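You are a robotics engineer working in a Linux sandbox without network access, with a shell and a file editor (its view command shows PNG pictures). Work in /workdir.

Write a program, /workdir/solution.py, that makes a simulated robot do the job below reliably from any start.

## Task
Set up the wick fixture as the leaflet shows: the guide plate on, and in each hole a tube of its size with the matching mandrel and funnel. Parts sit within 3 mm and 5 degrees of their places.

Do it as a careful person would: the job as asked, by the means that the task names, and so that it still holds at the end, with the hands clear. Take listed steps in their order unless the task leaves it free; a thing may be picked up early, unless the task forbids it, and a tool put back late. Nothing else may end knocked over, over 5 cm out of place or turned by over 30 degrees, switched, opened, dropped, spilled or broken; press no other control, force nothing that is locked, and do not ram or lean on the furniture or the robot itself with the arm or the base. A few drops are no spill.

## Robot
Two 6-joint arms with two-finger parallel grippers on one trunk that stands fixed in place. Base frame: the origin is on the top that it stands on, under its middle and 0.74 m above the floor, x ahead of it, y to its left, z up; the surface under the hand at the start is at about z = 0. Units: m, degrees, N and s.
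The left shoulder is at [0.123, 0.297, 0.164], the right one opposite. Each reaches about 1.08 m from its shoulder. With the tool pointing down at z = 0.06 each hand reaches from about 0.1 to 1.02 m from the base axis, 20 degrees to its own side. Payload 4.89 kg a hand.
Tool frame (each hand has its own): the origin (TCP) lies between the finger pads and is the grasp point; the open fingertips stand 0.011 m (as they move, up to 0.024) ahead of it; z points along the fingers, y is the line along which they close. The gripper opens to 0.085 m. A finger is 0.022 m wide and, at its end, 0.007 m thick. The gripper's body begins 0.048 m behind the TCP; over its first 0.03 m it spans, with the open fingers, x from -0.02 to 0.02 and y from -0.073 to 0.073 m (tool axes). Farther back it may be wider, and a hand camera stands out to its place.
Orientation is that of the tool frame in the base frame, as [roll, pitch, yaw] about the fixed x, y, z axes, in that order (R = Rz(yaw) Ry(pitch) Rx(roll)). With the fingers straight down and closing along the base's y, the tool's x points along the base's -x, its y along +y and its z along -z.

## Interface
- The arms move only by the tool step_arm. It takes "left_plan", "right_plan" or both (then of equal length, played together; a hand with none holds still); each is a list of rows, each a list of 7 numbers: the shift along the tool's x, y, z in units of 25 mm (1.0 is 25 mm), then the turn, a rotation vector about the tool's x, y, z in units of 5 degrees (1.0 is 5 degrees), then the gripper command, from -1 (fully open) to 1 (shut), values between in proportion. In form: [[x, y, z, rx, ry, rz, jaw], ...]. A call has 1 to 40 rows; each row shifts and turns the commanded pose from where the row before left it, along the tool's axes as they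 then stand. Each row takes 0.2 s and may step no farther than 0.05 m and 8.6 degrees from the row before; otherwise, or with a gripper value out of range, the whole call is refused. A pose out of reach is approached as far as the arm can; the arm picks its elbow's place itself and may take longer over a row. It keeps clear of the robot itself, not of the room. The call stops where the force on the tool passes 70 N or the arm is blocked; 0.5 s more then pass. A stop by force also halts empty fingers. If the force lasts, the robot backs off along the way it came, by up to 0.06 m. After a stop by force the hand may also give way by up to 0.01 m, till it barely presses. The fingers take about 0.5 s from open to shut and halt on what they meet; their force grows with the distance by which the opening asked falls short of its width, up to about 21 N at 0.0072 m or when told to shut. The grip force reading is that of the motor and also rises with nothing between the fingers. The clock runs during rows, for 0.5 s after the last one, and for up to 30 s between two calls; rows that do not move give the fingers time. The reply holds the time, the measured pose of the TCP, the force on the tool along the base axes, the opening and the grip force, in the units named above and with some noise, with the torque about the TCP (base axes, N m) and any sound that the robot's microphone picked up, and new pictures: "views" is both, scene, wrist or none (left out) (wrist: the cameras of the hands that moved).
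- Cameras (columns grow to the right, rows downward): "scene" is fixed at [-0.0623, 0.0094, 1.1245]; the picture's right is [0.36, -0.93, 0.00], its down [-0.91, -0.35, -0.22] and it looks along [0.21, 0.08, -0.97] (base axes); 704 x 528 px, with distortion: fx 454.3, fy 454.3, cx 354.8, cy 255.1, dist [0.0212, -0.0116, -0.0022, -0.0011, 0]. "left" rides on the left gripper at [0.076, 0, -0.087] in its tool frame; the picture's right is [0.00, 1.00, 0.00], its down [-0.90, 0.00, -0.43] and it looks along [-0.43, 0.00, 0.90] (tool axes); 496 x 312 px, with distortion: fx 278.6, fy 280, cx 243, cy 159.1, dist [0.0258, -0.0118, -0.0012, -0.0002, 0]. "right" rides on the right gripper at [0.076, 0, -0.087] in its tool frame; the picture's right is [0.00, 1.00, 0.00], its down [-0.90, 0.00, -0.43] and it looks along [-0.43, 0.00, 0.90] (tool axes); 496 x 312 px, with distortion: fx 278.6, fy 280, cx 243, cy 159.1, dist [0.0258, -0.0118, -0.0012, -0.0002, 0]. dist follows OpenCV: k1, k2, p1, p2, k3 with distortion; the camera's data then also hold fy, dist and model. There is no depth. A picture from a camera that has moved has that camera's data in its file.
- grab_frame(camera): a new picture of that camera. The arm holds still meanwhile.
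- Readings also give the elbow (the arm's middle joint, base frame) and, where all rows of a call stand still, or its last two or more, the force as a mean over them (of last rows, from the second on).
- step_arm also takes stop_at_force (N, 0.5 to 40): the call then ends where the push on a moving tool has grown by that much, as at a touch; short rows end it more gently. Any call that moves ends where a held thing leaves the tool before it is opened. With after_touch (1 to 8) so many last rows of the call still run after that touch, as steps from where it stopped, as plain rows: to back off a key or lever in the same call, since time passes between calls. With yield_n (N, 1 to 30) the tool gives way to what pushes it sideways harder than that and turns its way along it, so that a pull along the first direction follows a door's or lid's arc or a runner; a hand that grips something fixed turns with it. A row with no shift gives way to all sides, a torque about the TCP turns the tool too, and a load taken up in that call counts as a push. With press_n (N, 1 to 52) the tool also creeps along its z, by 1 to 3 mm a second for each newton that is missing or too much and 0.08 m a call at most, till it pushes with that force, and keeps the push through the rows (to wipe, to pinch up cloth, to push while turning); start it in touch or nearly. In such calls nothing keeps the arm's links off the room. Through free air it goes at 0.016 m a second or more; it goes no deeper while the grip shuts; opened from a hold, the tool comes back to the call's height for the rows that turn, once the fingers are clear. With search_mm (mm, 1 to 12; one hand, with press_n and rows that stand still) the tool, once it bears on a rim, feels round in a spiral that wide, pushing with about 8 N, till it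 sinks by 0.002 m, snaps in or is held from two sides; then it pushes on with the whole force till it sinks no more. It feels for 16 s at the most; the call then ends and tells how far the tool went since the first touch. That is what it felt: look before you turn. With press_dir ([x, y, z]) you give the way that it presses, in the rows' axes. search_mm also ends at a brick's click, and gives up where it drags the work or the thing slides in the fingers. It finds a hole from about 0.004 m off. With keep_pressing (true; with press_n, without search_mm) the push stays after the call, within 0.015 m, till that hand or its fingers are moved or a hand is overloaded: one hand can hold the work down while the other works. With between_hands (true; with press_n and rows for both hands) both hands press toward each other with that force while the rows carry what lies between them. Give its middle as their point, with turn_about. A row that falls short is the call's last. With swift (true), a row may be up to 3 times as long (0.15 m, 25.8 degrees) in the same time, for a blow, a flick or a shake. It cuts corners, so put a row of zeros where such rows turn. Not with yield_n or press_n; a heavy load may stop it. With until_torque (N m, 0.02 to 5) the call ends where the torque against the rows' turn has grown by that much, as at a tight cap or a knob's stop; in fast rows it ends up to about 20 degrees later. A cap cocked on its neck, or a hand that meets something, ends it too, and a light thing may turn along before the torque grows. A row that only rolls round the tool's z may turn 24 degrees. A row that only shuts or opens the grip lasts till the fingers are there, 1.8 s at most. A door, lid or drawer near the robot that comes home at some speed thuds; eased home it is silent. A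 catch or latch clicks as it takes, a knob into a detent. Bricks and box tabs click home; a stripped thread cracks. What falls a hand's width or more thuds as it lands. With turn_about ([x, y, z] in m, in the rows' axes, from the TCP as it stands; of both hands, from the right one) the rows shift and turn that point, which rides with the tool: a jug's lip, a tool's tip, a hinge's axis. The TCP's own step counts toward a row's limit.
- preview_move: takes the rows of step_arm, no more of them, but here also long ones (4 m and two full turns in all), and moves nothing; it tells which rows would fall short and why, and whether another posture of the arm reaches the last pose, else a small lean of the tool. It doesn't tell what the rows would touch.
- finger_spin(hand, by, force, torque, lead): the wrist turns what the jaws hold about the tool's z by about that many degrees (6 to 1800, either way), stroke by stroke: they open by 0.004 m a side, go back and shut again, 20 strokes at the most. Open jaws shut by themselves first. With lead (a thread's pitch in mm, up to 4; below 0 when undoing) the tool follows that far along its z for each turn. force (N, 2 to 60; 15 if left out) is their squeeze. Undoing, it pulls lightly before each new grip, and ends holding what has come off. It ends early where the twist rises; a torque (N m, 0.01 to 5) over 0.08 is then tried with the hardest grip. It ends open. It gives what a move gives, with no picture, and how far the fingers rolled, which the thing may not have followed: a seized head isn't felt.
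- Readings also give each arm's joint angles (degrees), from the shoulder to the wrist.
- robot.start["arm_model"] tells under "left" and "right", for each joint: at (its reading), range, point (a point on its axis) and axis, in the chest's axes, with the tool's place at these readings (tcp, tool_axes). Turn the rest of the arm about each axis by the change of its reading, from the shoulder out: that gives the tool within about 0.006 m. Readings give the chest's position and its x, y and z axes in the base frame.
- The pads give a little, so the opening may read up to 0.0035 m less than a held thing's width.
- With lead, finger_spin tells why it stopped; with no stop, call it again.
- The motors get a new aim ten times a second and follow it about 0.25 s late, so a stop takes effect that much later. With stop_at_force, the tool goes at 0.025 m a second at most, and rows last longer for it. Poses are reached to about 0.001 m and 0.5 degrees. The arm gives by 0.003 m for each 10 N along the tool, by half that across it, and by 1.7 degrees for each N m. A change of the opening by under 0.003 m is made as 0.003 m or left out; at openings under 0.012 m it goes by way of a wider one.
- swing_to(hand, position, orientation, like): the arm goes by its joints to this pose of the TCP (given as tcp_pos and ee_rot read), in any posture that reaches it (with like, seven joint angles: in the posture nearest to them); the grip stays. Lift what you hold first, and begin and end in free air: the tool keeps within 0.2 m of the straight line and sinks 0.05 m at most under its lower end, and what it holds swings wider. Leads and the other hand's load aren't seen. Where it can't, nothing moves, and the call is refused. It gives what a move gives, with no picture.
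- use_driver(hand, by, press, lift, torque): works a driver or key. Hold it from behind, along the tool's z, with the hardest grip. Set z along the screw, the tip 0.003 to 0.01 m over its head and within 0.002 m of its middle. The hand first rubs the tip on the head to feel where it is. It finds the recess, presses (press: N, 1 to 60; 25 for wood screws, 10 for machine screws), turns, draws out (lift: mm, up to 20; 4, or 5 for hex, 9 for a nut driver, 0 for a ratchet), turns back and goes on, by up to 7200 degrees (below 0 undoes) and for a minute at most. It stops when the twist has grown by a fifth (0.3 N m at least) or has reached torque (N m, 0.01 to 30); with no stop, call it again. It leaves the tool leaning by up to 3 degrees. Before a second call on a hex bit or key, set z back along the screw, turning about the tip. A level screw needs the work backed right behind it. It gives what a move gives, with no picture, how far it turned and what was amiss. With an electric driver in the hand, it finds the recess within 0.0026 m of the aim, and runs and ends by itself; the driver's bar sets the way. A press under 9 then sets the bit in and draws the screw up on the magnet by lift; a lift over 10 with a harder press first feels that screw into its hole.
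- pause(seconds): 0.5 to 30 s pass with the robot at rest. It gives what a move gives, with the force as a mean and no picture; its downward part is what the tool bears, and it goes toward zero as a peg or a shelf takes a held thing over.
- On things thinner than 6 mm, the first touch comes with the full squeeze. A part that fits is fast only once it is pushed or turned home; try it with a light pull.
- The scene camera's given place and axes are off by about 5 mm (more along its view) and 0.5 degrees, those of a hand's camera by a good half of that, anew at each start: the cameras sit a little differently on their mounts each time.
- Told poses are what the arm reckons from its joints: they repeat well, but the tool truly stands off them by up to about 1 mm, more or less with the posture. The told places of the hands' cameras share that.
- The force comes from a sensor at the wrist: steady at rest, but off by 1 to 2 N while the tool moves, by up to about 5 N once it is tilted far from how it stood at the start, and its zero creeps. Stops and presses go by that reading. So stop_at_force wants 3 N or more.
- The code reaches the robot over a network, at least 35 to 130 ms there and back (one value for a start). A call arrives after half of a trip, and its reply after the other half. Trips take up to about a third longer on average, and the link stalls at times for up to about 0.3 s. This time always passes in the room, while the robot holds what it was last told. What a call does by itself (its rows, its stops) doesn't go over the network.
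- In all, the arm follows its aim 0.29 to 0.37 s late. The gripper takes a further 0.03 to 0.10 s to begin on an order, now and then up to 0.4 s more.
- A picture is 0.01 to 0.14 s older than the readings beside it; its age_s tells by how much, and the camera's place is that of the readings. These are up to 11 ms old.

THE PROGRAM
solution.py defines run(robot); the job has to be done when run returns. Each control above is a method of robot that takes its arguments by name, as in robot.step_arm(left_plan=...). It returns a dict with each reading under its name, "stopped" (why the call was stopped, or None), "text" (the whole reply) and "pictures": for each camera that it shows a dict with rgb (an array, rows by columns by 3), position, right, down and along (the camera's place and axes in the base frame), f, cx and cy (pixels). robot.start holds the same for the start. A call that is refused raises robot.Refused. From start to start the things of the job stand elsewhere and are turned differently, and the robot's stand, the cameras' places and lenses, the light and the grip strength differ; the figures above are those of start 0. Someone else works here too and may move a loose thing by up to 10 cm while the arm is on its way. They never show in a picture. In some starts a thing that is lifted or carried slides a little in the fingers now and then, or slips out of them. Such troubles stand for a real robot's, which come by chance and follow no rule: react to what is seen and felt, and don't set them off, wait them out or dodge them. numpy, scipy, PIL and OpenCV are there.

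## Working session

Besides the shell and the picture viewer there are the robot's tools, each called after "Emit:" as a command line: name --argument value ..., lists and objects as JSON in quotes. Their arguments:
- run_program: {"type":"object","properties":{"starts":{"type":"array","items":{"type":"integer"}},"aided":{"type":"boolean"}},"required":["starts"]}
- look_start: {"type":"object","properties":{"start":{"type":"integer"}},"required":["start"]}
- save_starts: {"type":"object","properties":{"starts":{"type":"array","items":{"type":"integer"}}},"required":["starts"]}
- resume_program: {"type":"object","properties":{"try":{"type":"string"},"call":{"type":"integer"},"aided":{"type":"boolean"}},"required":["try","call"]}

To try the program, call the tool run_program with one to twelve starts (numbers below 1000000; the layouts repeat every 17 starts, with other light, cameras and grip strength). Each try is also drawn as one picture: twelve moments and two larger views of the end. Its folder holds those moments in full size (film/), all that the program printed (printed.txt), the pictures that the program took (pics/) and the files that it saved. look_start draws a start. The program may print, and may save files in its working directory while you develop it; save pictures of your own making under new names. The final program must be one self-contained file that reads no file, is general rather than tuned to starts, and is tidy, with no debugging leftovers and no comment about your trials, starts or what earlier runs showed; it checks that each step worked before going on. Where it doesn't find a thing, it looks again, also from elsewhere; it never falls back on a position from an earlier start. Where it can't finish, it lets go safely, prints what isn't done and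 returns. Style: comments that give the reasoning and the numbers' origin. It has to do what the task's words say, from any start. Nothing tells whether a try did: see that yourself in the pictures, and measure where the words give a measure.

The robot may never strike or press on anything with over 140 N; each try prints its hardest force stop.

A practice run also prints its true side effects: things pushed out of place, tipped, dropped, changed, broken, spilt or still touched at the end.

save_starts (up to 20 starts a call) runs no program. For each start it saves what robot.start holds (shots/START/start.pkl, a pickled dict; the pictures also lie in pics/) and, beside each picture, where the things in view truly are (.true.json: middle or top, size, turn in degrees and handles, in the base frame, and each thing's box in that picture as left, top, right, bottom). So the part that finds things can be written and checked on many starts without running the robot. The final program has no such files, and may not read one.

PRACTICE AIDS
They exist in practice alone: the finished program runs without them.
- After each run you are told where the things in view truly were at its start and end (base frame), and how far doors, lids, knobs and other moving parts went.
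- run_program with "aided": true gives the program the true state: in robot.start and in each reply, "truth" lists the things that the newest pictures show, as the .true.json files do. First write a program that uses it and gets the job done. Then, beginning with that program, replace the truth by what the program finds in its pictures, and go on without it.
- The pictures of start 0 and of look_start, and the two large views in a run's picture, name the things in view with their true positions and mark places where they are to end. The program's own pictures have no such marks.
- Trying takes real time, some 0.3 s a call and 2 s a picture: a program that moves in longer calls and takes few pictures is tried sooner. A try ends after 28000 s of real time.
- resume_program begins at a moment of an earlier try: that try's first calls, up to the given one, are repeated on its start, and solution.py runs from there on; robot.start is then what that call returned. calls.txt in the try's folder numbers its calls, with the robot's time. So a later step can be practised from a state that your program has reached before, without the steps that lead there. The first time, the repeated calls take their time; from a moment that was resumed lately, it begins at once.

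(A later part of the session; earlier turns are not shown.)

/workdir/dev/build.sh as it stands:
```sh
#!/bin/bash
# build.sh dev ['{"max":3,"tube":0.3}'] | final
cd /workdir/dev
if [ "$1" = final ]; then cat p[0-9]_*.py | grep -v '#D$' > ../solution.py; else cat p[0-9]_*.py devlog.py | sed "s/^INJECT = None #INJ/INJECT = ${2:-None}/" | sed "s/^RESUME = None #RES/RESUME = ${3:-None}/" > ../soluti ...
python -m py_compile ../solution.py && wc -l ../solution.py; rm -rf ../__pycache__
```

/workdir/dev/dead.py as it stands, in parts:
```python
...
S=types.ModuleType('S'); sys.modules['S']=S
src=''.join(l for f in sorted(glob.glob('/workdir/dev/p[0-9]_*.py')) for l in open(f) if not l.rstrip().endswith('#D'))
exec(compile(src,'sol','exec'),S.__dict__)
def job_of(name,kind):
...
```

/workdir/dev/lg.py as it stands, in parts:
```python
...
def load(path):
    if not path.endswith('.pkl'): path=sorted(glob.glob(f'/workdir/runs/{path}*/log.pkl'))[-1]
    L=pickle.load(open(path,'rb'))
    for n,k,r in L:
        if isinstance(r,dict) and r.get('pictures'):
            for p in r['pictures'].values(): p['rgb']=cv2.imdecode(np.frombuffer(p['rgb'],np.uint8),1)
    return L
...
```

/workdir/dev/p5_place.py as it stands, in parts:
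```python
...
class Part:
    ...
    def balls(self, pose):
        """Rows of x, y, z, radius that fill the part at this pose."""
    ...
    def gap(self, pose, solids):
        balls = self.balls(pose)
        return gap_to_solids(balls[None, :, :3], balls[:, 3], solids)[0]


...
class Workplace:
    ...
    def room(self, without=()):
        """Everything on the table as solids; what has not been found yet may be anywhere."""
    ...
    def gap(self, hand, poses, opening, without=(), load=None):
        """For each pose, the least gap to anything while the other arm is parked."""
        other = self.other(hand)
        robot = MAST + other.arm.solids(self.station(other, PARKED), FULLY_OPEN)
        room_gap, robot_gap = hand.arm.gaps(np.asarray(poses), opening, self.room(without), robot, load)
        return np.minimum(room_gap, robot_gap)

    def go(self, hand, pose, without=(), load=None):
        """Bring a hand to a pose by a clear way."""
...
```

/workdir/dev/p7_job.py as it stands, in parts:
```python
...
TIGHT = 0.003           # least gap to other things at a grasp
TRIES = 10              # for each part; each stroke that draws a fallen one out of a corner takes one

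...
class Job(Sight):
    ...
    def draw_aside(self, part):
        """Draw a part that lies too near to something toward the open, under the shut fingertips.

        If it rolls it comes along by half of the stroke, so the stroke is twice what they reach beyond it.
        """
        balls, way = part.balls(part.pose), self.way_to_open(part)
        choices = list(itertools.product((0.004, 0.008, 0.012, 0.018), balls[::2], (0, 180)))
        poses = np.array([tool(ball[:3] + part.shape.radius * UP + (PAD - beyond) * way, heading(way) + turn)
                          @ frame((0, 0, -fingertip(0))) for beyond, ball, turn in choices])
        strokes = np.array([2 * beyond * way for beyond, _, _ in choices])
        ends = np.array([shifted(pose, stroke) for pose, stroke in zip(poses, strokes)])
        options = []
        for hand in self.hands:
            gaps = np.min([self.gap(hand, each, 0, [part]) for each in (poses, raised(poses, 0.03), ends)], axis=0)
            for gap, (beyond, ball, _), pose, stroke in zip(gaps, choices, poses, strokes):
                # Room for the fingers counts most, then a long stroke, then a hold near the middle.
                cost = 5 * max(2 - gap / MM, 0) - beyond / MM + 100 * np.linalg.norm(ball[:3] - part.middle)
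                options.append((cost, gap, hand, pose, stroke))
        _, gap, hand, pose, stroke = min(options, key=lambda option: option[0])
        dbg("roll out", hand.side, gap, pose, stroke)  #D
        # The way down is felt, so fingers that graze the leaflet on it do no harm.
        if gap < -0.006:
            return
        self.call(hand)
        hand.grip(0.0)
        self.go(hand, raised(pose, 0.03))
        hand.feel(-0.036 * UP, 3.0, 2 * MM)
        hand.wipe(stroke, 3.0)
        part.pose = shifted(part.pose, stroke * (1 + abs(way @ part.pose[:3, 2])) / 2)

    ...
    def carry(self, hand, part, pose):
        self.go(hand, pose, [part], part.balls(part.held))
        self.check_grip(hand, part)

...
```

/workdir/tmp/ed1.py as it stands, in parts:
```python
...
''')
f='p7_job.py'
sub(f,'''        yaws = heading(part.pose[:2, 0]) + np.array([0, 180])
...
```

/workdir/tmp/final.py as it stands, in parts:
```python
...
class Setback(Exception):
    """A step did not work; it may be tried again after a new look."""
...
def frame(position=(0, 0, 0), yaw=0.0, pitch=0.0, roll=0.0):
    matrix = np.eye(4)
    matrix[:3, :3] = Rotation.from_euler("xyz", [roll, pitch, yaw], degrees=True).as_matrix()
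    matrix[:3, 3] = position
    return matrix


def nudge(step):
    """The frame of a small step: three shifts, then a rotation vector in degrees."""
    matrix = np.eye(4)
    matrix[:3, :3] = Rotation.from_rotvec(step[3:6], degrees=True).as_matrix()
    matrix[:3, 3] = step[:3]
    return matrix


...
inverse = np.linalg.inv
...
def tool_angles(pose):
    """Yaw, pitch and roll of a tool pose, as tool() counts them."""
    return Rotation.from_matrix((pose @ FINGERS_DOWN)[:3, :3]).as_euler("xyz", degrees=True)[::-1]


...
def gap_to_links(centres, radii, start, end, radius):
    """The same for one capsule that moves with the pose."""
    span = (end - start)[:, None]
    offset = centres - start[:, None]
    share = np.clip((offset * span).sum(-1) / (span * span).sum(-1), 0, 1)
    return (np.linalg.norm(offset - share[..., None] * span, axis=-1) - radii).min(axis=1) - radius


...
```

Emit:
run_program --starts '[79,76,81]' --aided true

```text
start 79: the program ran to its end; ended at 713 s after 501 calls; force stops 0; side effects: none; picture: runs/035_start79/film.png
truly, at the start (base frame, m): guide plate middle [0.111, 0.217, 0.005], turned 155.0 degrees; wide copper tube middle [0.35, 0.372, 0.06], turned -90.0 degrees; thick mandrel middle [0.35, -0.143, 0.068], turned -90.0 degrees; wide funnel middle [0.059, -0.067, 0.016], turned -110.0 degrees; narrow copper tube middle [0.35, 0.417, 0.06], turned -90.0 degrees; thin mandrel middle [0.35, -0.234, 0.068], turned -90.0 degrees; narrow funnel middle [0.238, -0.296, 0.016], turned 120.0 degrees; narrow copper tube middle [0.35, 0.282, 0.06], turned -90.0 degrees; thin mandrel middle [0.351, -0.278, 0.068], turned -90.0 degrees; narrow funnel middle [0.316, -0.371, 0.016], turned 6.0 degrees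; wide copper tube middle [0.35, 0.327, 0.06], turned -90.0 degrees; thick mandrel middle [0.35, -0.188, 0.068], turned -90.0 degrees; wide funnel middle [0.358, -0.062, 0.016], turned -165.0 degrees; starter kit leaflet middle [0.851, -0.45, 0.133], turned 90.0 degrees
truly, at the end (base frame, m): guide plate middle [0.29, 0.07, 0.067], turned -90.0 degrees; wide copper tube middle [0.291, 0.137, 0.063], turned -135.0 degrees; thick mandrel middle [0.291, 0.138, 0.082], turned -90.0 degrees; wide funnel middle [0.29, 0.003, 0.124], turned -5.0 degrees; narrow copper tube middle [0.29, 0.093, 0.063], turned -45.0 degrees; thin mandrel middle [0.289, 0.093, 0.083], turned -90.0 degrees; narrow funnel middle [0.29, 0.093, 0.124], turned 59.0 degrees; narrow copper tube middle [0.29, 0.048, 0.063], turned -135.0 degrees; thin mandrel middle [0.289, 0.047, 0.083], turned -90.0 degrees; narrow funnel middle [0.29, 0.048, 0.124], turned -60.0 degrees; wide copper tube middle [0.29, 0.003, 0.063], turned 180.0 degrees; thick mandrel middle [0.29, 0.002, 0.083], turned -90.0 degrees; wide funnel middle [0.291, 0.138, 0.124], turned 150.0 degrees
plate: the plate has slipped out
The fixture is set up.
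calls 502 pics 127 sim 712.5 cpu 53

start 76: the program ran to its end; ended at 707 s after 515 calls; force stops 0; side effects: none; picture: runs/035_start76/film.png
truly, at the start (base frame, m): guide plate middle [0.141, 0.161, 0.005], turned 91.0 degrees; wide copper tube middle [0.4, 0.272, 0.06], turned -90.0 degrees; thick mandrel middle [0.4, -0.243, 0.068], turned -90.0 degrees; wide funnel middle [0.414, -0.11, 0.016], turned -82.0 degrees; narrow copper tube middle [0.4, 0.317, 0.06], turned -90.0 degrees; thin mandrel middle [0.4, -0.334, 0.068], turned -90.0 degrees; narrow funnel middle [0.285, 0.163, 0.016], turned 98.0 degrees; narrow copper tube middle [0.4, 0.182, 0.06], turned -90.0 degrees; thin mandrel middle [0.401, -0.379, 0.068], turned -90.0 degrees; narrow funnel middle [0.243, -0.067, 0.016], turned -57.0 degrees; wide copper tube middle [0.4, 0.227, 0.06], turned -90.0 degrees; thick mandrel middle [0.4, -0.288, 0.068], turned -90.0 degrees; wide funnel middle [0.417, 0.029, 0.016], turned 84.0 degrees; wick leaflet middle [0.574, -0.082, 0.133], turned -96.0 degrees
truly, at the end (base frame, m): guide plate middle [0.34, -0.03, 0.067], turned 90.0 degrees; wide copper tube middle [0.34, 0.038, 0.063], turned -45.0 degrees; thick mandrel middle [0.34, 0.037, 0.082], turned -90.0 degrees; wide funnel middle [0.339, -0.098, 0.124], turned -154.0 degrees; narrow copper tube middle [0.34, -0.007, 0.063], turned -135.0 degrees; thin mandrel middle [0.34, -0.008, 0.083], turned -60.0 degrees; narrow funnel middle [0.34, -0.008, 0.124], turned 39.0 degrees; narrow copper tube middle [0.34, -0.052, 0.063], turned -135.0 degrees; thin mandrel middle [0.34, -0.052, 0.083], turned -120.0 degrees; narrow funnel middle [0.34, -0.053,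 0.124], turned -117.0 degrees; wide copper tube middle [0.34, -0.098, 0.063], turned 1.0 degrees; thick mandrel middle [0.339, -0.098, 0.083], turned -59.0 degrees; wide funnel middle [0.34, 0.038, 0.124], turned 44.0 degrees
wide funnel: the wide funnel has moved
The fixture is set up.
calls 516 pics 137 sim 707.0 cpu 58

start 81: the program ran to its end; ended at 794 s after 545 calls; force stops 0; side effects: none; picture: runs/035_start81/film.png
truly, at the start (base frame, m): guide plate middle [0.193, 0.368, 0.005], turned -72.0 degrees; wide copper tube middle [0.4, 0.372, 0.06], turned -90.0 degrees; thick mandrel middle [0.4, -0.143, 0.068], turned -90.0 degrees; wide funnel middle [0.291, -0.171, 0.016], turned 137.0 degrees; narrow copper tube middle [0.4, 0.417, 0.06], turned -90.0 degrees; thin mandrel middle [0.4, -0.234, 0.068], turned -90.0 degrees; narrow funnel middle [0.304, -0.282, 0.016], turned 140.0 degrees; narrow copper tube middle [0.4, 0.282, 0.06], turned -90.0 degrees; thin mandrel middle [0.401, -0.279, 0.068], turned -90.0 degrees; narrow funnel middle [0.228, -0.098, 0.016], turned 175.0 degrees; wide copper tube middle [0.4, 0.327, 0.06], turned -90.0 degrees; thick mandrel middle [0.4, -0.188, 0.068], turned -90.0 degrees; wide funnel middle [0.267, 0.056, 0.016], turned 45.0 degrees; wick leaflet middle [0.57, 0.052, 0.133], turned -84.0 degrees
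truly, at the end (base frame, m): guide plate middle [0.34, 0.07, 0.067], turned 90.0 degrees; wide copper tube middle [0.34, 0.137, 0.063], turned -135.0 degrees; thick mandrel middle [0.339, 0.138, 0.082], turned -90.0 degrees; wide funnel middle [0.34, 0.003, 0.124], turned -177.0 degrees; narrow copper tube middle [0.34, 0.093, 0.063], turned -45.0 degrees; thin mandrel middle [0.339, 0.093, 0.083], turned -60.0 degrees; narrow funnel middle [0.34, 0.093, 0.124], turned -158.0 degrees; narrow copper tube middle [0.34, 0.047, 0.063], turned -135.0 degrees; thin mandrel middle [0.34, 0.047, 0.083], turned -60.0 degrees; narrow funnel middle [0.34, 0.047, 0.124], turned 117.0 degrees; wide copper tube middle [0.34, 0.003, 0.063], turned -90.0 degrees; thick mandrel middle [0.341, 0.003, 0.083], turned -60.0 degrees; wide funnel middle [0.34, 0.138, 0.124], turned 89.0 degrees
plate: the plate is not seen in the fingers
The fixture is set up.
calls 546 pics 139 sim 793.7 cpu 59
```

```bash
cd /workdir; grep "\] funnel" runs/035_start79/debug.txt | cut -c1-120; grep -B7 -A16 "not seen in the fingers" runs/035_start81/debug.txt | cut -c1-210
```

```text
[68 t64] funnel True [0.052,-0.07] 0.5524
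[68 t64] funnel True [0.358,-0.064] 0.375
[68 t64] funnel False [0.313,-0.373] 0.4548
[68 t64] funnel False [0.235,-0.298] 0.415
[72 t76]   located plate [192.1,369.9,10.0][107.6,-0.0,-0.0] 0.95 T[guide [-0.9,1.9,0.0] tilt 0 yaw -72.0]
[72 t76] plan plate left 7.923 [0.1946,0.3619,0.0265] [-72.4469,45.0,0.0] None
[75 t78]   located plate [192.2,369.6,10.1][107.6,-0.0,-0.0] 0.9308 T[guide [-0.8,1.7,0.1] tilt 0 yaw -72.0]
[75 t78]   located plate [192.2,369.7,10.1][107.6,-0.0,-0.0] 0.9414 T[guide [-0.8,1.7,0.1] tilt 0 yaw -72.0]
[78 t83] gripped 0.036 [-0.9,-1.3,0.5] [0.1111,0.3116,0.1052]
[79 t83]   closed T[guide [-0.6,1.8,0.1] tilt 0 yaw -72.0]
[84 t92]   in hand [-1.7,-0.4,-3.7][-0.1,-1.4,0.2] 0.1367 0.1557 opening 0.0367 1 T[guide [-1.6,-10.8,3.0] tilt 11 yaw 81.0]
[89 t104] SETBACK plate the plate is not seen in the fingers T[guide [-2.6,13.8,5.3] tilt 0 yaw -80.0]
[100 t121] examined plate [196.6,365.9,15.3][104.4,0.3,0.1] 0.2963 0.1182 3 T[guide [2.6,9.8,5.3] tilt 0 yaw -80.0]
[137 t162] examined plate [193.1,356.1,10.1][100.2,-0.0,0.0] 0.006821 0.7567 3 T[guide [-0.9,0.1,0.1] tilt 0 yaw -80.0]
[137 t162] plan plate left 7.997 [0.1945,0.3479,0.0266] [-79.8221,45.0,0.0] None
[141 t171]   located plate [193.3,357.1,10.1][100.2,-0.0,0.0] 0.975 T[guide [-0.7,1.1,0.1] tilt 0 yaw -80.0]
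[141 t171] plan plate left 7.997 [0.1947,0.3488,0.0266] [-79.8225,45.0,-0.0] None
[144 t173]   located plate [193.6,356.8,10.2][100.2,-0.0,0.0] 0.9308 T[guide [-0.4,0.8,0.2] tilt 0 yaw -80.0]
[144 t173]   located plate [193.4,356.9,10.2][100.1,-0.0,0.0] 0.9552 T[guide [-0.6,0.9,0.2] tilt 0 yaw -80.0]
[147 t178] gripped 0.036 [-0.9,-2.2,0.4] [-0.2633,-0.35,-0.2349]
[148 t178]   closed T[guide [0.0,0.9,0.2] tilt 0 yaw -80.0]
[152 t188]   in hand [-0.0,0.4,-1.1][-0.1,-0.2,0.0] 0.7806 0.7806 opening 0.036 1 T[guide [-0.5,0.1,0.6] tilt 0 yaw 90.0]
[152 t188]   error [0.9,1.2,-43.5][0.2,-0.2,0.3]
[154 t193]   feel 0 1.34 [-0.1105,-0.3705] [0.9,2.9,-0.5] 0.036
[157 t196] check plate [-0.4,0.0,0.9][-0.0,-0.2,-0.0] 0.7577 T[guide [-0.6,0.0,1.0] tilt 0 yaw 90.0]
[157 t196] plan tube left 4.619 [0.4,0.2825,0.112] [45.0,0.0,0.0] None
[161 t200]   located tube [399.4,283.1,5.0][89.8,-0.0,0.0] 0.9478 T[narrow [-0.6,1.1,-0.0] tilt 0 yaw -90.0]
[161 t200] plan tube left 4.622 [0.3994,0.2831,0.112] [45.0,0.0,0.0] None
```

```bash
cd /workdir; python - <<'E'
import pickle, numpy as np, cv2
L=pickle.load(open('runs/035_start81/log.pkl','rb'))
ims=[]
for i in range(77,90):
    n,kw,r=L[i]
    if n=='step_arm':
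        rows=np.array(kw['left_plan']); T=[t for t in r.get('truth',[]) if 'plate' in t['name']]
        print(i,len(rows),{k:v for k,v in kw.items() if 'plan' not in k},r['left_tcp_pos'],r['left_ee_rot'],r['left_wrist_force'],r['left_wrist_torque'],r['left_gripper_width'],r['left_finger_force'],r['stopped'], r.get('sound'))
    if n=='grab_frame':
        ims.append(cv2.imdecode(np.frombuffer(r['pictures']['left']['rgb'],np.uint8),1)[...,::-1])
for i in (148,152):
    ims.append(cv2.imdecode(np.frombuffer(L[i][2]['pictures']['left']['rgb'],np.uint8),1)[...,::-1])
print(len(ims))
cv2.imwrite('tmp/p81.png',np.vstack([np.hstack(ims[:2]),np.hstack(ims[-2:])]))
for i in range(147,152):
    n,kw,r=L[i]
    if n=='step_arm': print(i,len(kw['left_plan']),r['left_tcp_pos'],r['left_ee_rot'],r['left_wrist_force'],r['left_wrist_torque'],r['left_gripper_width'],r['left_finger_force'])
E
for f in runs/0{18,21,33,35}*/debug.txt; do p=$(grep -m1 "plan .*plate" $f | sed 's/.*\] \[/[/' | cut -c1-22); s=$(grep "SETBACK.*plate" $f | grep -v "no clear\|moved" | sed 's/.*SETBACK//' | cut -c1-50 | head -1); echo "$(dirname $f | cut -c6-) $(echo $p | cut -d, -f2) $s"; done | awk '{if (NF>2) print; else c[$2]++} END{for(k in c) print "no slip at pitch",k,c[k]}'
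```

```text
77 5 {'stop_at_force': 4.0} [0.1947, 0.362, 0.0266] [-180.0, -45.0, 107.5] [-1.0, -0.6, -0.1] [0.14, -0.12, -0.11] 0.0545 0.0 None None
78 1 {} [0.1948, 0.362, 0.0267] [-180.0, -45.0, 107.5] [-0.9, -1.3, 0.5] [0.05, -0.06, -0.11] 0.036 26.2 None None
80 6 {'stop_at_force': 8.0} [0.195, 0.3621, 0.0516] [179.9, -44.9, 107.5] [-0.6, -1.5, -2.9] [0.29, -0.09, -0.09] 0.036 25.6 None None
82 23 {} [0.3395, 0.0843, 0.1342] [179.1, -44.2, -90.2] [-3.4, 24.2, 6.5] [0.23, 0.36, -0.56] 0.0375 25.7 None None
83 2 {} [0.34, 0.0724, 0.1301] [-180.0, -45.3, -90.0] [0.3, 2.8, -0.3] [-0.13, 0.08, -0.01] 0.0367 25.5 None None
86 26 {} [0.1935, 0.362, 0.0562] [-179.9, -44.7, 107.6] [0.2, -1.5, -1.7] [0.22, -0.06, -0.01] 0.0367 26.0 None None
87 15 {'stop_at_force': 6.0} [0.1939, 0.3622, 0.0319] [-179.8, -44.7, 107.5] [-0.5, -2.3, 0.5] [0.27, -0.04, -0.11] 0.0367 25.8 stopped in row 9 (left hand): the force on the tool changed by as much as was asked; the commanded pose now lies on the row's line, as far along as the tool got None
88 1 {} [0.1938, 0.3622, 0.0319] [-179.8, -44.7, 107.5] [-0.3, -1.3, 0.3] [0.18, -0.08, -0.06] 0.054 0.1 None None
89 4 {} [0.1933, 0.3624, 0.0795] [-179.8, -44.7, 107.5] [-1.0, -1.6, -0.3] [0.29, -0.15, -0.16] 0.054 0.1 None None
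4
147 1 [0.1946, 0.3483, 0.0264] [-180.0, -45.0, 100.3] [-0.9, -2.2, 0.4] [0.2, -0.11, -0.13] 0.036 26.2
149 6 [0.1945, 0.3485, 0.0512] [-179.9, -44.9, 100.3] [-0.5, -1.6, -2.1] [0.22, -0.1, -0.08] 0.036 26.2
151 35 [0.3391, 0.0789, 0.1311] [179.6, -44.9, -90.0] [1.2, 1.9, -0.4] [-0.04, 0.14, -0.07] 0.036 26.0
018_start48 55.0  guide plate stopped in row 6 (left hand): the hel
021_start57 -0.0  plate the plate has slipped out T[guide [-1.0,-0.
021_start60 45.0  plate stopped in row 4 (left hand): the held thin
035_start79 30.0  plate the plate has slipped out T[guide [2.7,4.0,
035_start81 45.0  plate the plate is not seen in the fingers T[guid
no slip at pitch -0.0 7
no slip at pitch -15.0 4
no slip at pitch 30.0 2
no slip at pitch 45.0 2
no slip at pitch -25.0 1
no slip at pitch 55.0 4
no slip at pitch 0.0 1
no slip at pitch 15.0 4
```

View /workdir/tmp/p81.png

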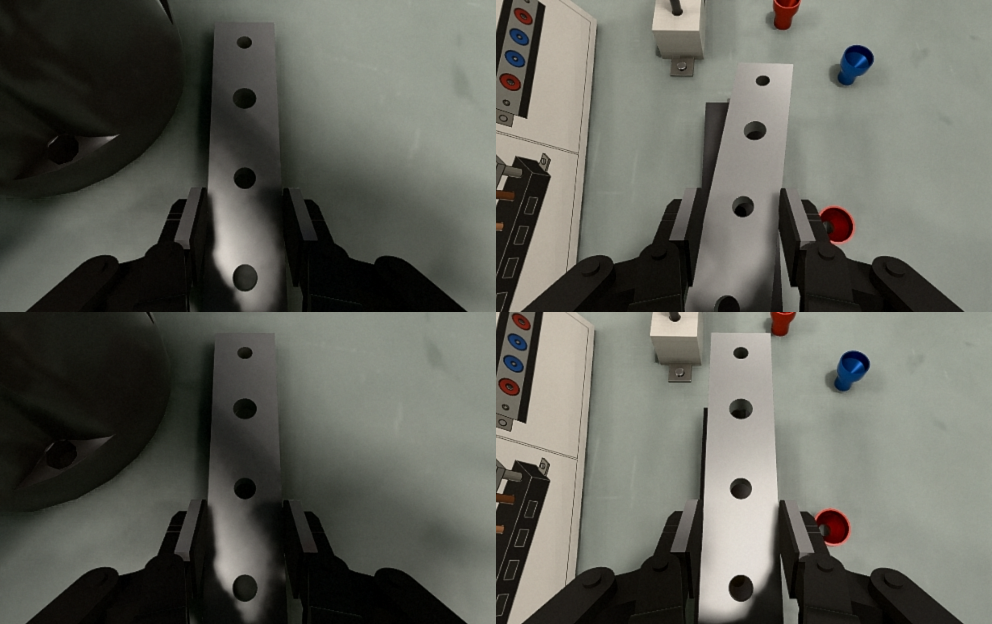

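```bash
cd /workdir/dev; cat > t26.py <<'E'
import sys,pickle,numpy as np
from dead import S,job_of
name,call=sys.argv[1],int(sys.argv[2])
job,part=job_of(name,'plate')
L=pickle.load(open(f'/workdir/runs/{name}/log.pkl','rb'))
def pose(r): a=r['left_ee_rot']; return S.frame(r['left_tcp_pos'],a[2],a[1],a[0])
g=max(i for i in range(call) if L[i][0]=='step_arm' and len(L[i][1].get('left_plan',[]))==1)
T=[t for t in L[g+1][2]['truth'] if 'plate' in t['name']][0]
held=S.inverse(pose(L[g][2]))@S.frame(np.add(T['centre'],(0,0,.005)),T['yaw'])
p=pose(L[max(i for i in range(call) if L[i][0]=='step_arm')][2]); room=job.room([part]); h=job.hands[0]
for k,row in enumerate(L[call][1]['left_plan']):
    p=p@S.nudge(np.r_[np.array(row[:3])*.025,np.array(row[3:6])*5])
    gs=[part.gap(p@held,[s]) for s in room]; b=part.balls(p@held)
    links,_=h.arm.links(p[None])
    own={n:S.gap_to_links(b[None,:,:3],b[:,3],*links[n])[0] for n in links}; o=min(own,key=own.get)
    print(k,np.round(p[:3,3]*1000),np.round(S.tool_angles(p)),'room',round(min(gs)*1000),np.round(room[np.argmin(gs)].pose[:3,3],2),o,round(own[o]*1000))
print(L[call][2]['time_s']-L[call-1][2].get('time_s',0),L[call][2]['text'][:300])
E
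python t26.py 035_start81 82
```

```text
0 [222. 353.  77.] [-65.  45.   0.] room 74 [0.34 0.07 0.02] base 24
1 [249. 345. 102.] [-57.  45.   0.] room 65 [0.4  0.35 0.02] base 33
2 [276. 336. 127.] [-49.  45.   0.] room 35 [0.4  0.28 0.06] base 46
3 [276. 336. 127.] [-49.  45.   0.] room 35 [0.4  0.28 0.06] base 46
4 [280. 322. 128.] [-42.  45.   0.] room 26 [0.4  0.28 0.06] base 42
5 [283. 308. 128.] [-34.  45.  -0.] room 19 [0.4  0.28 0.06] base 47
6 [287. 293. 128.] [-26.  45.  -0.] room 15 [0.4  0.28 0.06] wrist 3 52
7 [290. 279. 129.] [-19.  45.  -0.] room 13 [0.4  0.28 0.06] wrist 3 52
8 [294. 265. 129.] [-11.  45.  -0.] room 12 [0.4  0.28 0.06] wrist 3 52
9 [297. 250. 129.] [-3. 45. -0.] room 12 [0.4  0.28 0.06] wrist 3 52
10 [301. 236. 130.] [ 5. 45. -0.] room 13 [0.4  0.28 0.06] wrist 3 52
11 [304. 222. 130.] [12. 45. -0.] room 13 [0.4  0.28 0.06] wrist 3 52
12 [308. 207. 130.] [20. 45. -0.] room 14 [0.4  0.28 0.06] wrist 3 52
13 [311. 193. 131.] [28. 45. -0.] room 15 [0.4  0.28 0.06] wrist 3 52
14 [315. 179. 131.] [35. 45. -0.] room 17 [0.34 0.18 0.06] wrist 3 52
15 [318. 165. 131.] [43. 45. -0.] room 17 [0.34 0.18 0.06] wrist 3 52
16 [322. 150. 132.] [51. 45. -0.] room 17 [0.34 0.18 0.06] wrist 3 52
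17 [325. 136. 132.] [59. 45. -0.] room 18 [0.34 0.18 0.06] wrist 3 52
18 [329. 122. 132.] [66. 45. -0.] room 18 [0.34 0.18 0.06] wrist 3 52
19 [332. 107. 133.] [74. 45. -0.] room 18 [0.34 0.18 0.06] wrist 3 52
20 [336.  93. 133.] [82. 45. -0.] room 19 [0.34 0.18 0.06] wrist 3 52
21 [339.  79. 133.] [90. 45. -0.] room 19 [0.34 0.18 0.06] wrist 3 52
22 [339.  79. 133.] [90. 45. -0.] room 19 [0.34 0.18 0.06] wrist 3 52
90.8 time_s: 90.8
left_tcp_pos: [0.3395, 0.0843, 0.1342]
left_ee_rot: [179.1, -44.2, -90.2]
left_wrist_force: [-3.4, 24.2, 6.5]
left_wrist_torque: [0.23, 0.36, -0.56]
left_gripper_width: 0.0375
left_finger_force: 25.7
left_joint angles: [6.5, -9.3, 0.0, 145.7, 141.2, 46.0, 97.8]
left_elbow: [-0.009, 0.42
```

```bash
cd /workdir; cat > tmp/ed2.py <<'E'
def sub(f, old, new):
    p='/workdir/dev/'+f; s=open(p).read()
    assert s.count(old)==1, (f, s.count(old), old[:70])
    open(p,'w').write(s.replace(old,new))
f='p7_job.py'
sub(f,'''        self.go(hand, pose, [part], part.balls(part.held))
''','''        # It may swing in the fingers, so the farther it stands out of them, the more room it gets.
        load = part.balls(part.held)
        load[:, 3] += np.radians(SWING) * np.linalg.norm(load[:, :3], axis=1)
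        self.go(hand, pose, [part], load)
''')
sub(f,'''TRIES = 10 ''','''SWING = 7.0             # degrees allowed for that; at the plate's ends it doubles the usual margin
TRIES = 10 ''')
sub(f,'''SWING = 7.0             # degrees allowed for that; at the plate's ends it doubles the usual margin
''','''SWING = 7.0             # room for a carried part to swing; at the plate's ends it doubles the usual margin
''')
sub(f,'''        if gap < -0.006:
            return
''','''        if gap < -0.006:
            raise Setback(f"the {part} lies out of the hands' reach")
''')
E
python tmp/ed2.py; dev/build.sh dev None '("035_start79","funnel",[],True,((59,-67,0),()))'
```

```text
2100 ../solution.py
```

Emit:
resume_program --try "034_start79" --call 418 --aided true

```text
start 79: the program ran to its end; ended at 753 s after 107 calls; force stops 0; side effects: none; picture: runs/036_start79/film.png
truly, at the start (base frame, m): guide plate middle [0.111, 0.217, 0.005], turned 155.0 degrees; wide copper tube middle [0.35, 0.372, 0.06], turned -90.0 degrees; thick mandrel middle [0.35, -0.143, 0.068], turned -90.0 degrees; wide funnel middle [0.059, -0.067, 0.016], turned -110.0 degrees; narrow copper tube middle [0.35, 0.417, 0.06], turned -90.0 degrees; thin mandrel middle [0.35, -0.234, 0.068], turned -90.0 degrees; narrow funnel middle [0.238, -0.296, 0.016], turned 120.0 degrees; narrow copper tube middle [0.35, 0.282, 0.06], turned -90.0 degrees; thin mandrel middle [0.351, -0.278, 0.068], turned -90.0 degrees; narrow funnel middle [0.316, -0.371, 0.016], turned 6.0 degrees; wide copper tube middle [0.35, 0.327, 0.06], turned -90.0 degrees; thick mandrel middle [0.35, -0.188, 0.068], turned -90.0 degrees; wide funnel middle [0.358, -0.062, 0.016],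 turned -165.0 degrees; starter kit leaflet middle [0.851, -0.45, 0.133], turned 90.0 degrees
truly, at the end (base frame, m): guide plate middle [0.29, 0.069, 0.067], turned -90.0 degrees; wide copper tube middle [0.291, 0.137, 0.063], turned -45.0 degrees; thick mandrel middle [0.291, 0.136, 0.083], turned -90.0 degrees; wide funnel middle [0.291, 0.002, 0.124], turned -117.0 degrees; narrow copper tube middle [0.29, 0.092, 0.063], turned -45.0 degrees; thin mandrel middle [0.291, 0.092, 0.083], turned -90.0 degrees; narrow funnel middle [0.238, -0.296, 0.016], turned 120.0 degrees; narrow copper tube middle [0.29, 0.047, 0.063], turned -135.0 degrees; thin mandrel middle [0.291, 0.046, 0.083], turned -90.0 degrees; narrow funnel middle [0.316, -0.371, 0.016], turned 6.0 degrees; wide copper tube middle [0.29, 0.002, 0.063], turned -180.0 degrees; thick mandrel middle [0.291, 0.002, 0.083], turned -90.0 degrees; wide funnel middle [0.358, -0.062, 0.016], turned -165.0 degrees
calls 108 pics 28 sim 753.2 cpu 21
```

```bash
cd /workdir; grep "plan\|gripped\|examined\|SETBACK\|check\|closed" runs/036_start79/debug.txt | cut -c1-190; dev/build.sh dev '{"max":9,"funnel":0.9}'
```

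```text
[9 t611] examined wide funnel [53.3,-47.4,10.0][-121.1,80.0,0.0] 80 0.08861 3 T[wide [82.1,18.1,0.7] tilt 80 yaw 63.0]
[47 t656] examined wide funnel [-21.4,-79.0,10.0][-179.3,80.0,0.0] 80 0.7279 3 T[wide [-0.1,-0.2,0.8] tilt 80 yaw 63.0]
[47 t656] plan wide funnel right 9.693 [-0.0425,-0.0837,0.0269] [-134.2787,30.0,0.0] [134.2,-51.1,10.0][0.0,80.0,0.0]
[51 t665] plan wide funnel right 9.695 [-0.0425,-0.0839,0.0269] [-134.5034,30.0,-0.0] [134.2,-51.1,10.0][0.0,80.0,0.0]
[57 t674] gripped 0.0275 [0.7,-0.2,1.6] [-0.3256,-0.4282,0.338]
[58 t674]   closed T[wide [1.2,0.9,0.8] tilt 80 yaw 101.0]
[75 t704] examined wide funnel [140.3,-64.2,9.9][44.6,80.0,0.0] 80 0.6998 3 T[wide [0.5,-1.1,0.7] tilt 80 yaw -73.0]
[75 t704] plan wide funnel right 8.033 [0.1616,-0.0432,0.027] [44.6156,25.0,0.0] None
[79 t711] plan wide funnel right 8.035 [0.1617,-0.0429,0.027] [45.0801,25.0,-0.0] None
[85 t719] gripped 0.0279 [1.0,-1.9,0.4] [0.2865,0.4569,-0.6579]
[86 t719]   closed T[wide [0.5,0.1,0.7] tilt 80 yaw -73.0]
[103 t743] check wide funnel [-0.2,-0.6,0.9][0.0,0.2,0.0] 0.8066 T[wide [0.1,-0.7,1.0] tilt 0 yaw -117.0]
2100 ../solution.py
```

Emit:
run_program --starts '[81,76,74,77]' --aided true

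```text
start 81: the program ran to its end; ended at 1408 s after 808 calls; force stops 0; side effects: none; picture: runs/037_start81/film.png
truly, at the start (base frame, m): guide plate middle [0.193, 0.368, 0.005], turned -72.0 degrees; wide copper tube middle [0.4, 0.372, 0.06], turned -90.0 degrees; thick mandrel middle [0.4, -0.143, 0.068], turned -90.0 degrees; wide funnel middle [0.291, -0.171, 0.016], turned 137.0 degrees; narrow copper tube middle [0.4, 0.417, 0.06], turned -90.0 degrees; thin mandrel middle [0.4, -0.234, 0.068], turned -90.0 degrees; narrow funnel middle [0.304, -0.282, 0.016], turned 140.0 degrees; narrow copper tube middle [0.4, 0.282, 0.06], turned -90.0 degrees; thin mandrel middle [0.401, -0.279, 0.068], turned -90.0 degrees; narrow funnel middle [0.228, -0.098, 0.016], turned 175.0 degrees; wide copper tube middle [0.4, 0.327, 0.06], turned -90.0 degrees; thick mandrel middle [0.4, -0.188, 0.068], turned -90.0 degrees; wide funnel middle [0.267, 0.056, 0.016], turned 45.0 degrees; wick leaflet middle [0.57, 0.052, 0.133], turned -84.0 degrees
truly, at the end (base frame, m): guide plate middle [0.34, 0.07, 0.067], turned 90.0 degrees; wide copper tube middle [0.34, 0.137, 0.063], turned -135.0 degrees; thick mandrel middle [0.34, 0.137, 0.083], turned -90.0 degrees; wide funnel middle [0.34, 0.003, 0.124], turned 63.0 degrees; narrow copper tube middle [0.34, 0.093, 0.063], turned -135.0 degrees; thin mandrel middle [0.341, 0.092, 0.083], turned -60.0 degrees; narrow funnel middle [0.34, 0.092, 0.124], turned -159.0 degrees; narrow copper tube middle [0.34, 0.048, 0.063], turned -133.0 degrees; thin mandrel middle [0.34, 0.048, 0.083], turned -60.0 degrees; narrow funnel middle [0.34, 0.048, 0.124], turned -123.0 degrees; wide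 copper tube middle [0.34, 0.003, 0.063], turned -90.0 degrees; thick mandrel middle [0.34, 0.003, 0.082], turned -120.0 degrees; wide funnel middle [0.226, -0.018, 0.016], turned -174.0 degrees
plate: stopped in row 4 (left hand): the held thing left the tool; the commanded pose is now the measured one
wide funnel: INJECTED: the held thing left the tool
wide funnel: INJECTED: the held thing left the tool
wide funnel: no hand can take the wide funnel where it is
wide funnel: no hand can take the wide funnel where it is
wide funnel: no hand can take the wide funnel where it is
wide funnel: no hand can take the wide funnel where it is
wide funnel: no hand can take the wide funnel where it is
wide funnel: no hand can take the wide funnel where it is
wide funnel: no hand can take the wide funnel where it is
wide funnel: no hand can take the wide funnel where it is
wide funnel: no hand can take the wide funnel where it is
Not in place: wide funnel
calls 809 pics 197 sim 1408.0 cpu 284

start 76: the program ran to its end; ended at 1751 s after 1235 calls; force stops 0; side effects: none; picture: runs/037_start76/film.png
truly, at the start (base frame, m): guide plate middle [0.141, 0.161, 0.005], turned 91.0 degrees; wide copper tube middle [0.4, 0.272, 0.06], turned -90.0 degrees; thick mandrel middle [0.4, -0.243, 0.068], turned -90.0 degrees; wide funnel middle [0.414, -0.11, 0.016], turned -82.0 degrees; narrow copper tube middle [0.4, 0.317, 0.06], turned -90.0 degrees; thin mandrel middle [0.4, -0.334, 0.068], turned -90.0 degrees; narrow funnel middle [0.285, 0.163, 0.016], turned 98.0 degrees; narrow copper tube middle [0.4, 0.182, 0.06], turned -90.0 degrees; thin mandrel middle [0.401, -0.379, 0.068], turned -90.0 degrees; narrow funnel middle [0.243, -0.067,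 0.016], turned -57.0 degrees; wide copper tube middle [0.4, 0.227, 0.06], turned -90.0 degrees; thick mandrel middle [0.4, -0.288, 0.068], turned -90.0 degrees; wide funnel middle [0.417, 0.029, 0.016], turned 84.0 degrees; wick leaflet middle [0.574, -0.082, 0.133], turned -96.0 degrees
truly, at the end (base frame, m): guide plate middle [0.34, -0.03, 0.067], turned 90.0 degrees; wide copper tube middle [0.34, 0.037, 0.063], turned -45.0 degrees; thick mandrel middle [0.341, 0.037, 0.083], turned -90.0 degrees; wide funnel middle [0.435, -0.219, 0.013], turned -8.0 degrees; narrow copper tube middle [0.34, -0.007, 0.063], turned -135.0 degrees; thin mandrel middle [0.34, -0.008, 0.083], turned -60.0 degrees; narrow funnel middle [0.34, -0.008, 0.124], turned 52.0 degrees; narrow copper tube middle [0.34, -0.052, 0.063], turned -135.0 degrees; thin mandrel middle [0.34, -0.052, 0.083], turned -111.0 degrees; narrow funnel middle [0.34, -0.053, 0.124], turned -138.0 degrees; wide copper tube middle [0.34, -0.098, 0.063], turned 1.0 degrees; thick mandrel middle [0.339, -0.098, 0.082], turned -59.0 degrees; wide funnel middle [0.34, -0.098, 0.124], turned -15.0 degrees
wide funnel: INJECTED: the held thing left the tool
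wide funnel: stopped in row 6 (right hand): the held thing left the tool; the commanded pose is now the measured one
wide funnel: no hand can take the wide funnel where it is
wide funnel: no hand can take the wide funnel where it is
wide funnel: no hand can take the wide funnel where it is
wide funnel: no hand can take the wide funnel where it is
wide funnel: the wide funnel has moved
wide funnel: the fingers did not get to the wide funnel
wide funnel: no hand can take the wide funnel where it is
wide funnel: no hand can take the wide funnel where it is
wide funnel: INJECTED: the held thing left the tool
wide funnel: the fingers did not get to the wide funnel
narrow funnel: INJECTED: the held thing left the tool
narrow funnel: INJECTED: the held thing left the tool
narrow funnel: INJECTED: the held thing left the tool
narrow funnel: the narrow funnel is not where it was
Not in place: wide funnel
calls 1236 pics 307 sim 1751.2 cpu 113

start 74: the program ran to its end; ended at 924 s after 729 calls; force stops 0; side effects: none; picture: runs/037_start74/film.png
truly, at the start (base frame, m): guide plate middle [0.188, 0.098, 0.005], turned -97.0 degrees; wide copper tube middle [0.35, 0.273, 0.06], turned -90.0 degrees; thick mandrel middle [0.35, -0.242, 0.068], turned -90.0 degrees; wide funnel middle [0.127, -0.104, 0.016], turned -38.0 degrees; narrow copper tube middle [0.35, 0.317, 0.06], turned -90.0 degrees; thin mandrel middle [0.35, -0.334, 0.068], turned -90.0 degrees; narrow funnel middle [0.196, -0.096, 0.016], turned -33.0 degrees; narrow copper tube middle [0.35, 0.182, 0.06], turned -90.0 degrees; thin mandrel middle [0.351, -0.378, 0.068], turned -90.0 degrees; narrow funnel middle [0.249, -0.223, 0.016], turned -24.0 degrees; wide copper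 tube middle [0.35, 0.228, 0.06], turned -90.0 degrees; thick mandrel middle [0.35, -0.287, 0.068], turned -90.0 degrees; wide funnel middle [0.106, 0.009, 0.016], turned -107.0 degrees; wick leaflet middle [0.503, -0.071, 0.133], turned -96.0 degrees; starter kit leaflet middle [0.851, -0.55, 0.133], turned 90.0 degrees
truly, at the end (base frame, m): guide plate middle [0.29, -0.03, 0.067], turned -90.0 degrees; wide copper tube middle [0.29, 0.038, 0.063], turned -135.0 degrees; thick mandrel middle [0.29, 0.038, 0.082], turned -90.0 degrees; wide funnel middle [0.29, 0.038, 0.124], turned -52.0 degrees; narrow copper tube middle [0.29, -0.007, 0.063], turned -45.0 degrees; thin mandrel middle [0.29, -0.006, 0.083], turned -75.0 degrees; narrow funnel middle [0.29, -0.007, 0.124], turned 144.0 degrees; narrow copper tube middle [0.29, -0.052, 0.063], turned -135.0 degrees; thin mandrel middle [0.291, -0.052, 0.083], turned -75.0 degrees; narrow funnel middle [0.291, -0.052, 0.124], turned -107.0 degrees; wide copper tube middle [0.29, -0.097, 0.063], turned -91.0 degrees; thick mandrel middle [0.291, -0.097, 0.083], turned -75.0 degrees; wide funnel middle [0.29, -0.097, 0.124], turned -152.0 degrees
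wide funnel: INJECTED: the held thing left the tool
wide funnel: INJECTED: the held thing left the tool
wide funnel: INJECTED: the held thing left the tool
narrow funnel: INJECTED: the held thing left the tool
narrow funnel: INJECTED: the held thing left the tool
The fixture is set up.
calls 730 pics 189 sim 924.1 cpu 66

start 77: the program ran to its end; ended at 950 s after 645 calls; force stops 0; side effects: none; picture: runs/037_start77/film.png
truly, at the start (base frame, m): guide plate middle [0.05, 0.255, 0.005], turned -40.0 degrees; wide copper tube middle [0.25, 0.322, 0.06], turned -90.0 degrees; thick mandrel middle [0.25, -0.193, 0.068], turned -90.0 degrees; narrow copper tube middle [0.25, 0.367, 0.06], turned -90.0 degrees; thin mandrel middle [0.25, -0.284, 0.068], turned -90.0 degrees; narrow funnel middle [0.105, -0.039, 0.016], turned -125.0 degrees; narrow copper tube middle [0.25, 0.232, 0.06], turned -90.0 degrees; thin mandrel middle [0.251, -0.328, 0.068], turned -90.0 degrees; narrow funnel middle [0.323, -0.234, 0.016], turned -92.0 degrees; wide copper tube middle [0.25, 0.277, 0.06], turned -90.0 degrees; thick mandrel middle [0.25, -0.238, 0.068], turned -90.0 degrees; wide funnel middle [0.132, -0.151, 0.016], turned 161.0 degrees; starter kit leaflet middle [0.751, -0.5, 0.133], turned 90.0 degrees; wick leaflet middle [0.407, 0.117, 0.133], turned -91.0 degrees
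truly, at the end (base frame, m): guide plate middle [0.19, 0.02, 0.067], turned -90.0 degrees; wide copper tube middle [0.19, 0.088, 0.063], turned -45.0 degrees; thick mandrel middle [0.19, 0.088, 0.082], turned -90.0 degrees; wide funnel middle [0.19, -0.048, 0.124], turned -160.0 degrees; narrow copper tube middle [0.19, 0.042, 0.063], turned -22.0 degrees; thin mandrel middle [0.19, 0.041, 0.083], turned -53.0 degrees; narrow funnel middle [0.19, -0.002, 0.124], turned 161.0 degrees; narrow copper tube middle [0.19, -0.002, 0.063], turned -135.0 degrees; thin mandrel middle [0.19, -0.002, 0.083], turned -126.0 degrees; narrow funnel middle [0.19, 0.042, 0.124], turned -33.0 degrees; wide copper tube middle [0.19, -0.048, 0.063], turned -91.0 degrees; thick mandrel middle [0.19, -0.048, 0.083], turned -65.0 degrees; wide funnel middle [0.19, 0.088, 0.124], turned 48.0 degrees; starter kit leaflet middle [0.751, -0.5, 0.133], turned 90.0 degrees
wide funnel: INJECTED: the held thing left the tool
narrow funnel: INJECTED: the held thing left the tool
The fixture is set up.
calls 646 pics 160 sim 949.5 cpu 74
```

```bash
cd /workdir; for s in 81 76; do echo == $s; awk '/INJECT/{on=1} on' runs/037_start$s/debug.txt | grep "wide funnel\|roll out\|gripped\|INJECT\|no way" | grep -v "located\|check" | sed 's/wide funnel //g; s/\.[0-9]\([],]\)/\1/g' | cut -c1-150 | awk '!(/examined/ && $6<0.25)' | head -$([ $s = 81 ] && echo 17 || echo 44); done
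```

```text
== 81
[413 t564] INJECT 1
[413 t564] SETBACK INJECTED: the held thing left the tool T[wide [24,-52,4] tilt 80 yaw 175]
[461 t623] examined [270,-132,9][112,80,0] 80 0.7306 3 T[wide [-1,-0,0] tilt 80 yaw 175]
[461 t623] plan right 3.726 [0.264,-0.1171,0.0254] [127.6227,-0,0] [254,-169,10][0,80,0]
[465 t630] plan right 3.724 [0.2641,-0.1171,0.0254] [127.3685,0,0] [254,-169,10][0,80,0]
[471 t639] gripped 0.0285 [0,0,1] [0.3463,-0.1185,-0.587]
[489 t665] examined [251,-173,10][9,80,0] 80 0.6396 3 T[wide [-1,0,0] tilt 80 yaw 72]
[489 t665] plan right 7.694 [0.2814,-0.1683,0.027] [9.4245,25,-0] None
[493 t670] plan right 7.693 [0.281,-0.1682,0.027] [9.3248,25,0] None
[499 t678] gripped 0.028 [1,0,2] [0.3228,0.0016,-0.2579]
[517 t703] plan left 5.1 [0.262,0.056,0.0405] [0,-0,0] None
[523 t716] plan left 5.1 [0.2665,0.0561,0.0405] [0,-0,0] None
[529 t722] gripped 0.0275 [0,0,1] [0.6031,-0.5929,-0.1421]
[534 t725] INJECT 4
[534 t725] SETBACK INJECTED: the held thing left the tool T[wide [61,14,0] tilt 180 yaw 171]
[592 t817] examined [204,42,32][179,-0,-180] 180 0.8173 3 T[wide [-0,0,0] tilt 180 yaw 171]
[592 t817] roll out left 0.044 [199,46,56][139,0,180] [0.0275,-0.0232,0]
== 76
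[367 t503] INJECT 2
[367 t503] SETBACK INJECTED: the held thing left the tool T[wide [-0,-0,0] tilt 0 yaw -67]
[378 t525] examined [413,-108,-0][-0,0,0] 0.002644 0.8208 3 T[wide [-0,0,-0] tilt 0 yaw -67]
[378 t525] plan right 6.29 [0.4132,-0.1086,0.0405] [45,0,0] None
[382 t531] plan right 6.146 [0.4133,-0.1092,0.0405] [45,0,0] None
[388 t537] gripped 0.0267 [0,-0,1] [-0.7087,0.3412,-0.1577]
[392 t541] SETBACK stopped in row 6 (right hand): the held thing left the tool; the commanded pose is now the measured one T[wide [-3,-137,0] tilt 0 y
[440 t598] examined [441,-240,10][-85,80,-0] 80 0.7032 3 T[wide [-0,1,0] tilt 80 yaw -24]
[440 t598] roll out left 0.00549 [443,-261,50][-85,0,180] [-0.003,0.0359,0]
[447 t615] SETBACK no hand can take the where it is T[wide [-4,32,0] tilt 80 yaw -24]
[497 t678] examined [441,-236,10][-85,80,-0] 80 0.7031 3 T[wide [-1,0,0] tilt 80 yaw -24]
[497 t678] roll out left 0.00596 [443,-257,50][-85,0,180] [-0.003,0.0359,0]
[504 t696] SETBACK no hand can take the where it is T[wide [-3,30,0] tilt 80 yaw -24]
[555 t760] examined [441,-230,9][-84,80,-0] 80 0.6791 3 T[wide [-0,0,0] tilt 80 yaw -24]
[555 t760] roll out left 0.005814 [443,-251,50][-84,0,180] [-0.0033,0.0358,0]
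[562 t778] SETBACK no hand can take the where it is T[wide [-2,26,0] tilt 80 yaw -24]
[613 t843] examined [440,-220,10][-85,80,-0] 80 0.6669 3 T[wide [-0,0,0] tilt 80 yaw -24]
[613 t843] roll out left 0.006992 [442,-241,50][-85,0,180] [-0.003,0.0359,0]
[620 t861] SETBACK no hand can take the where it is T[wide [-3,29,0] tilt 80 yaw -24]
[671 t926] examined [439,-213,9][-84,80,-0] 80 0.6363 3 T[wide [-1,0,0] tilt 80 yaw -24]
[671 t926] plan right 14.55 [0.4444,-0.2303,0.0266] [5.0776,15,0] [258,-221,10][45,80,-0]
[675 t931] plan right 13.18 [0.4405,-0.2307,0.0254] [3.3529,-0,0] [258,-221,10][45,80,-0]
[678 t933] SETBACK the has moved T[wide [4,0,0] tilt 80 yaw -24]
[689 t950] examined [439,-214,9][-86,80,0] 80 0.595 3 T[wide [-1,0,0] tilt 80 yaw -24]
[689 t950] plan right 13.49 [0.4441,-0.2305,0.0266] [3.2092,15,0] [258,-221,10][45,80,-0]
[693 t958] plan right 12.85 [0.4434,-0.2306,0.0266] [3.0127,15,0] [258,-221,10][45,80,-0]
[698 t964] SETBACK the fingers did not get to the T[wide [-1,0,0] tilt 80 yaw -24]
[709 t984] examined [439,-214,9][-84,80,-0] 80 0.6031 3 T[wide [-0,0,0] tilt 80 yaw -24]
[709 t984] roll out left 0.006593 [441,-234,50][-84,0,180] [-0.0032,0.0359,0]
[717 t1002] SETBACK no hand can take the where it is T[wide [-2,23,0] tilt 80 yaw -24]
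[730 t1023] examined [468,-209,10][-172,80,0] 80 0.3794 3 T[wide [13,6,0] tilt 80 yaw -24]
[730 t1023] roll out left 0.003381 [452,-212,50][-172,0,-180] [-0.0159,-0.0021,-0]
[738 t1044] SETBACK no hand can take the where it is T[wide [2,5,-0] tilt 83 yaw -3]
[739 t1047] plan left 5.549 [0.418,0.029,0.0405] [-45,0,-0] None
[743 t1051] plan left 5.549 [0.4171,0.0292,0.0405] [-45,0,-0] None
[749 t1057] gripped 0.0281 [-0,0,-0] [0.0774,-0.2801,0.1799]
[754 t1060] INJECT 0
[754 t1060] SETBACK INJECTED: the held thing left the tool T[wide [21,18,4] tilt 80 yaw 130]
[802 t1125] examined [407,22,10][-133,80,-0] 80 0.5764 3 T[wide [0,-0,0] tilt 80 yaw 130]
[802 t1125] plan left 7.479 [0.3955,0.0102,0.0254] [-178.3943,-0,0] [194,30,10][0,80,0]
[806 t1130] plan left 7.258 [0.3957,0.0103,0.0255] [-178.1217,-0,0] [194,30,10][0,80,0]
[811 t1137] SETBACK the fingers did not get to the T[wide [0,-0,0] tilt 80 yaw 130]
[835 t1186] examined [407,22,9][-133,80,-0] 80 0.518 3 T[wide [0,-0,0] tilt 80 yaw 130]
[835 t1186] plan left 9.332 [0.3987,0.0102,0.0266] [-178.6213,-15,0] [194,30,10][0,80,0]
```

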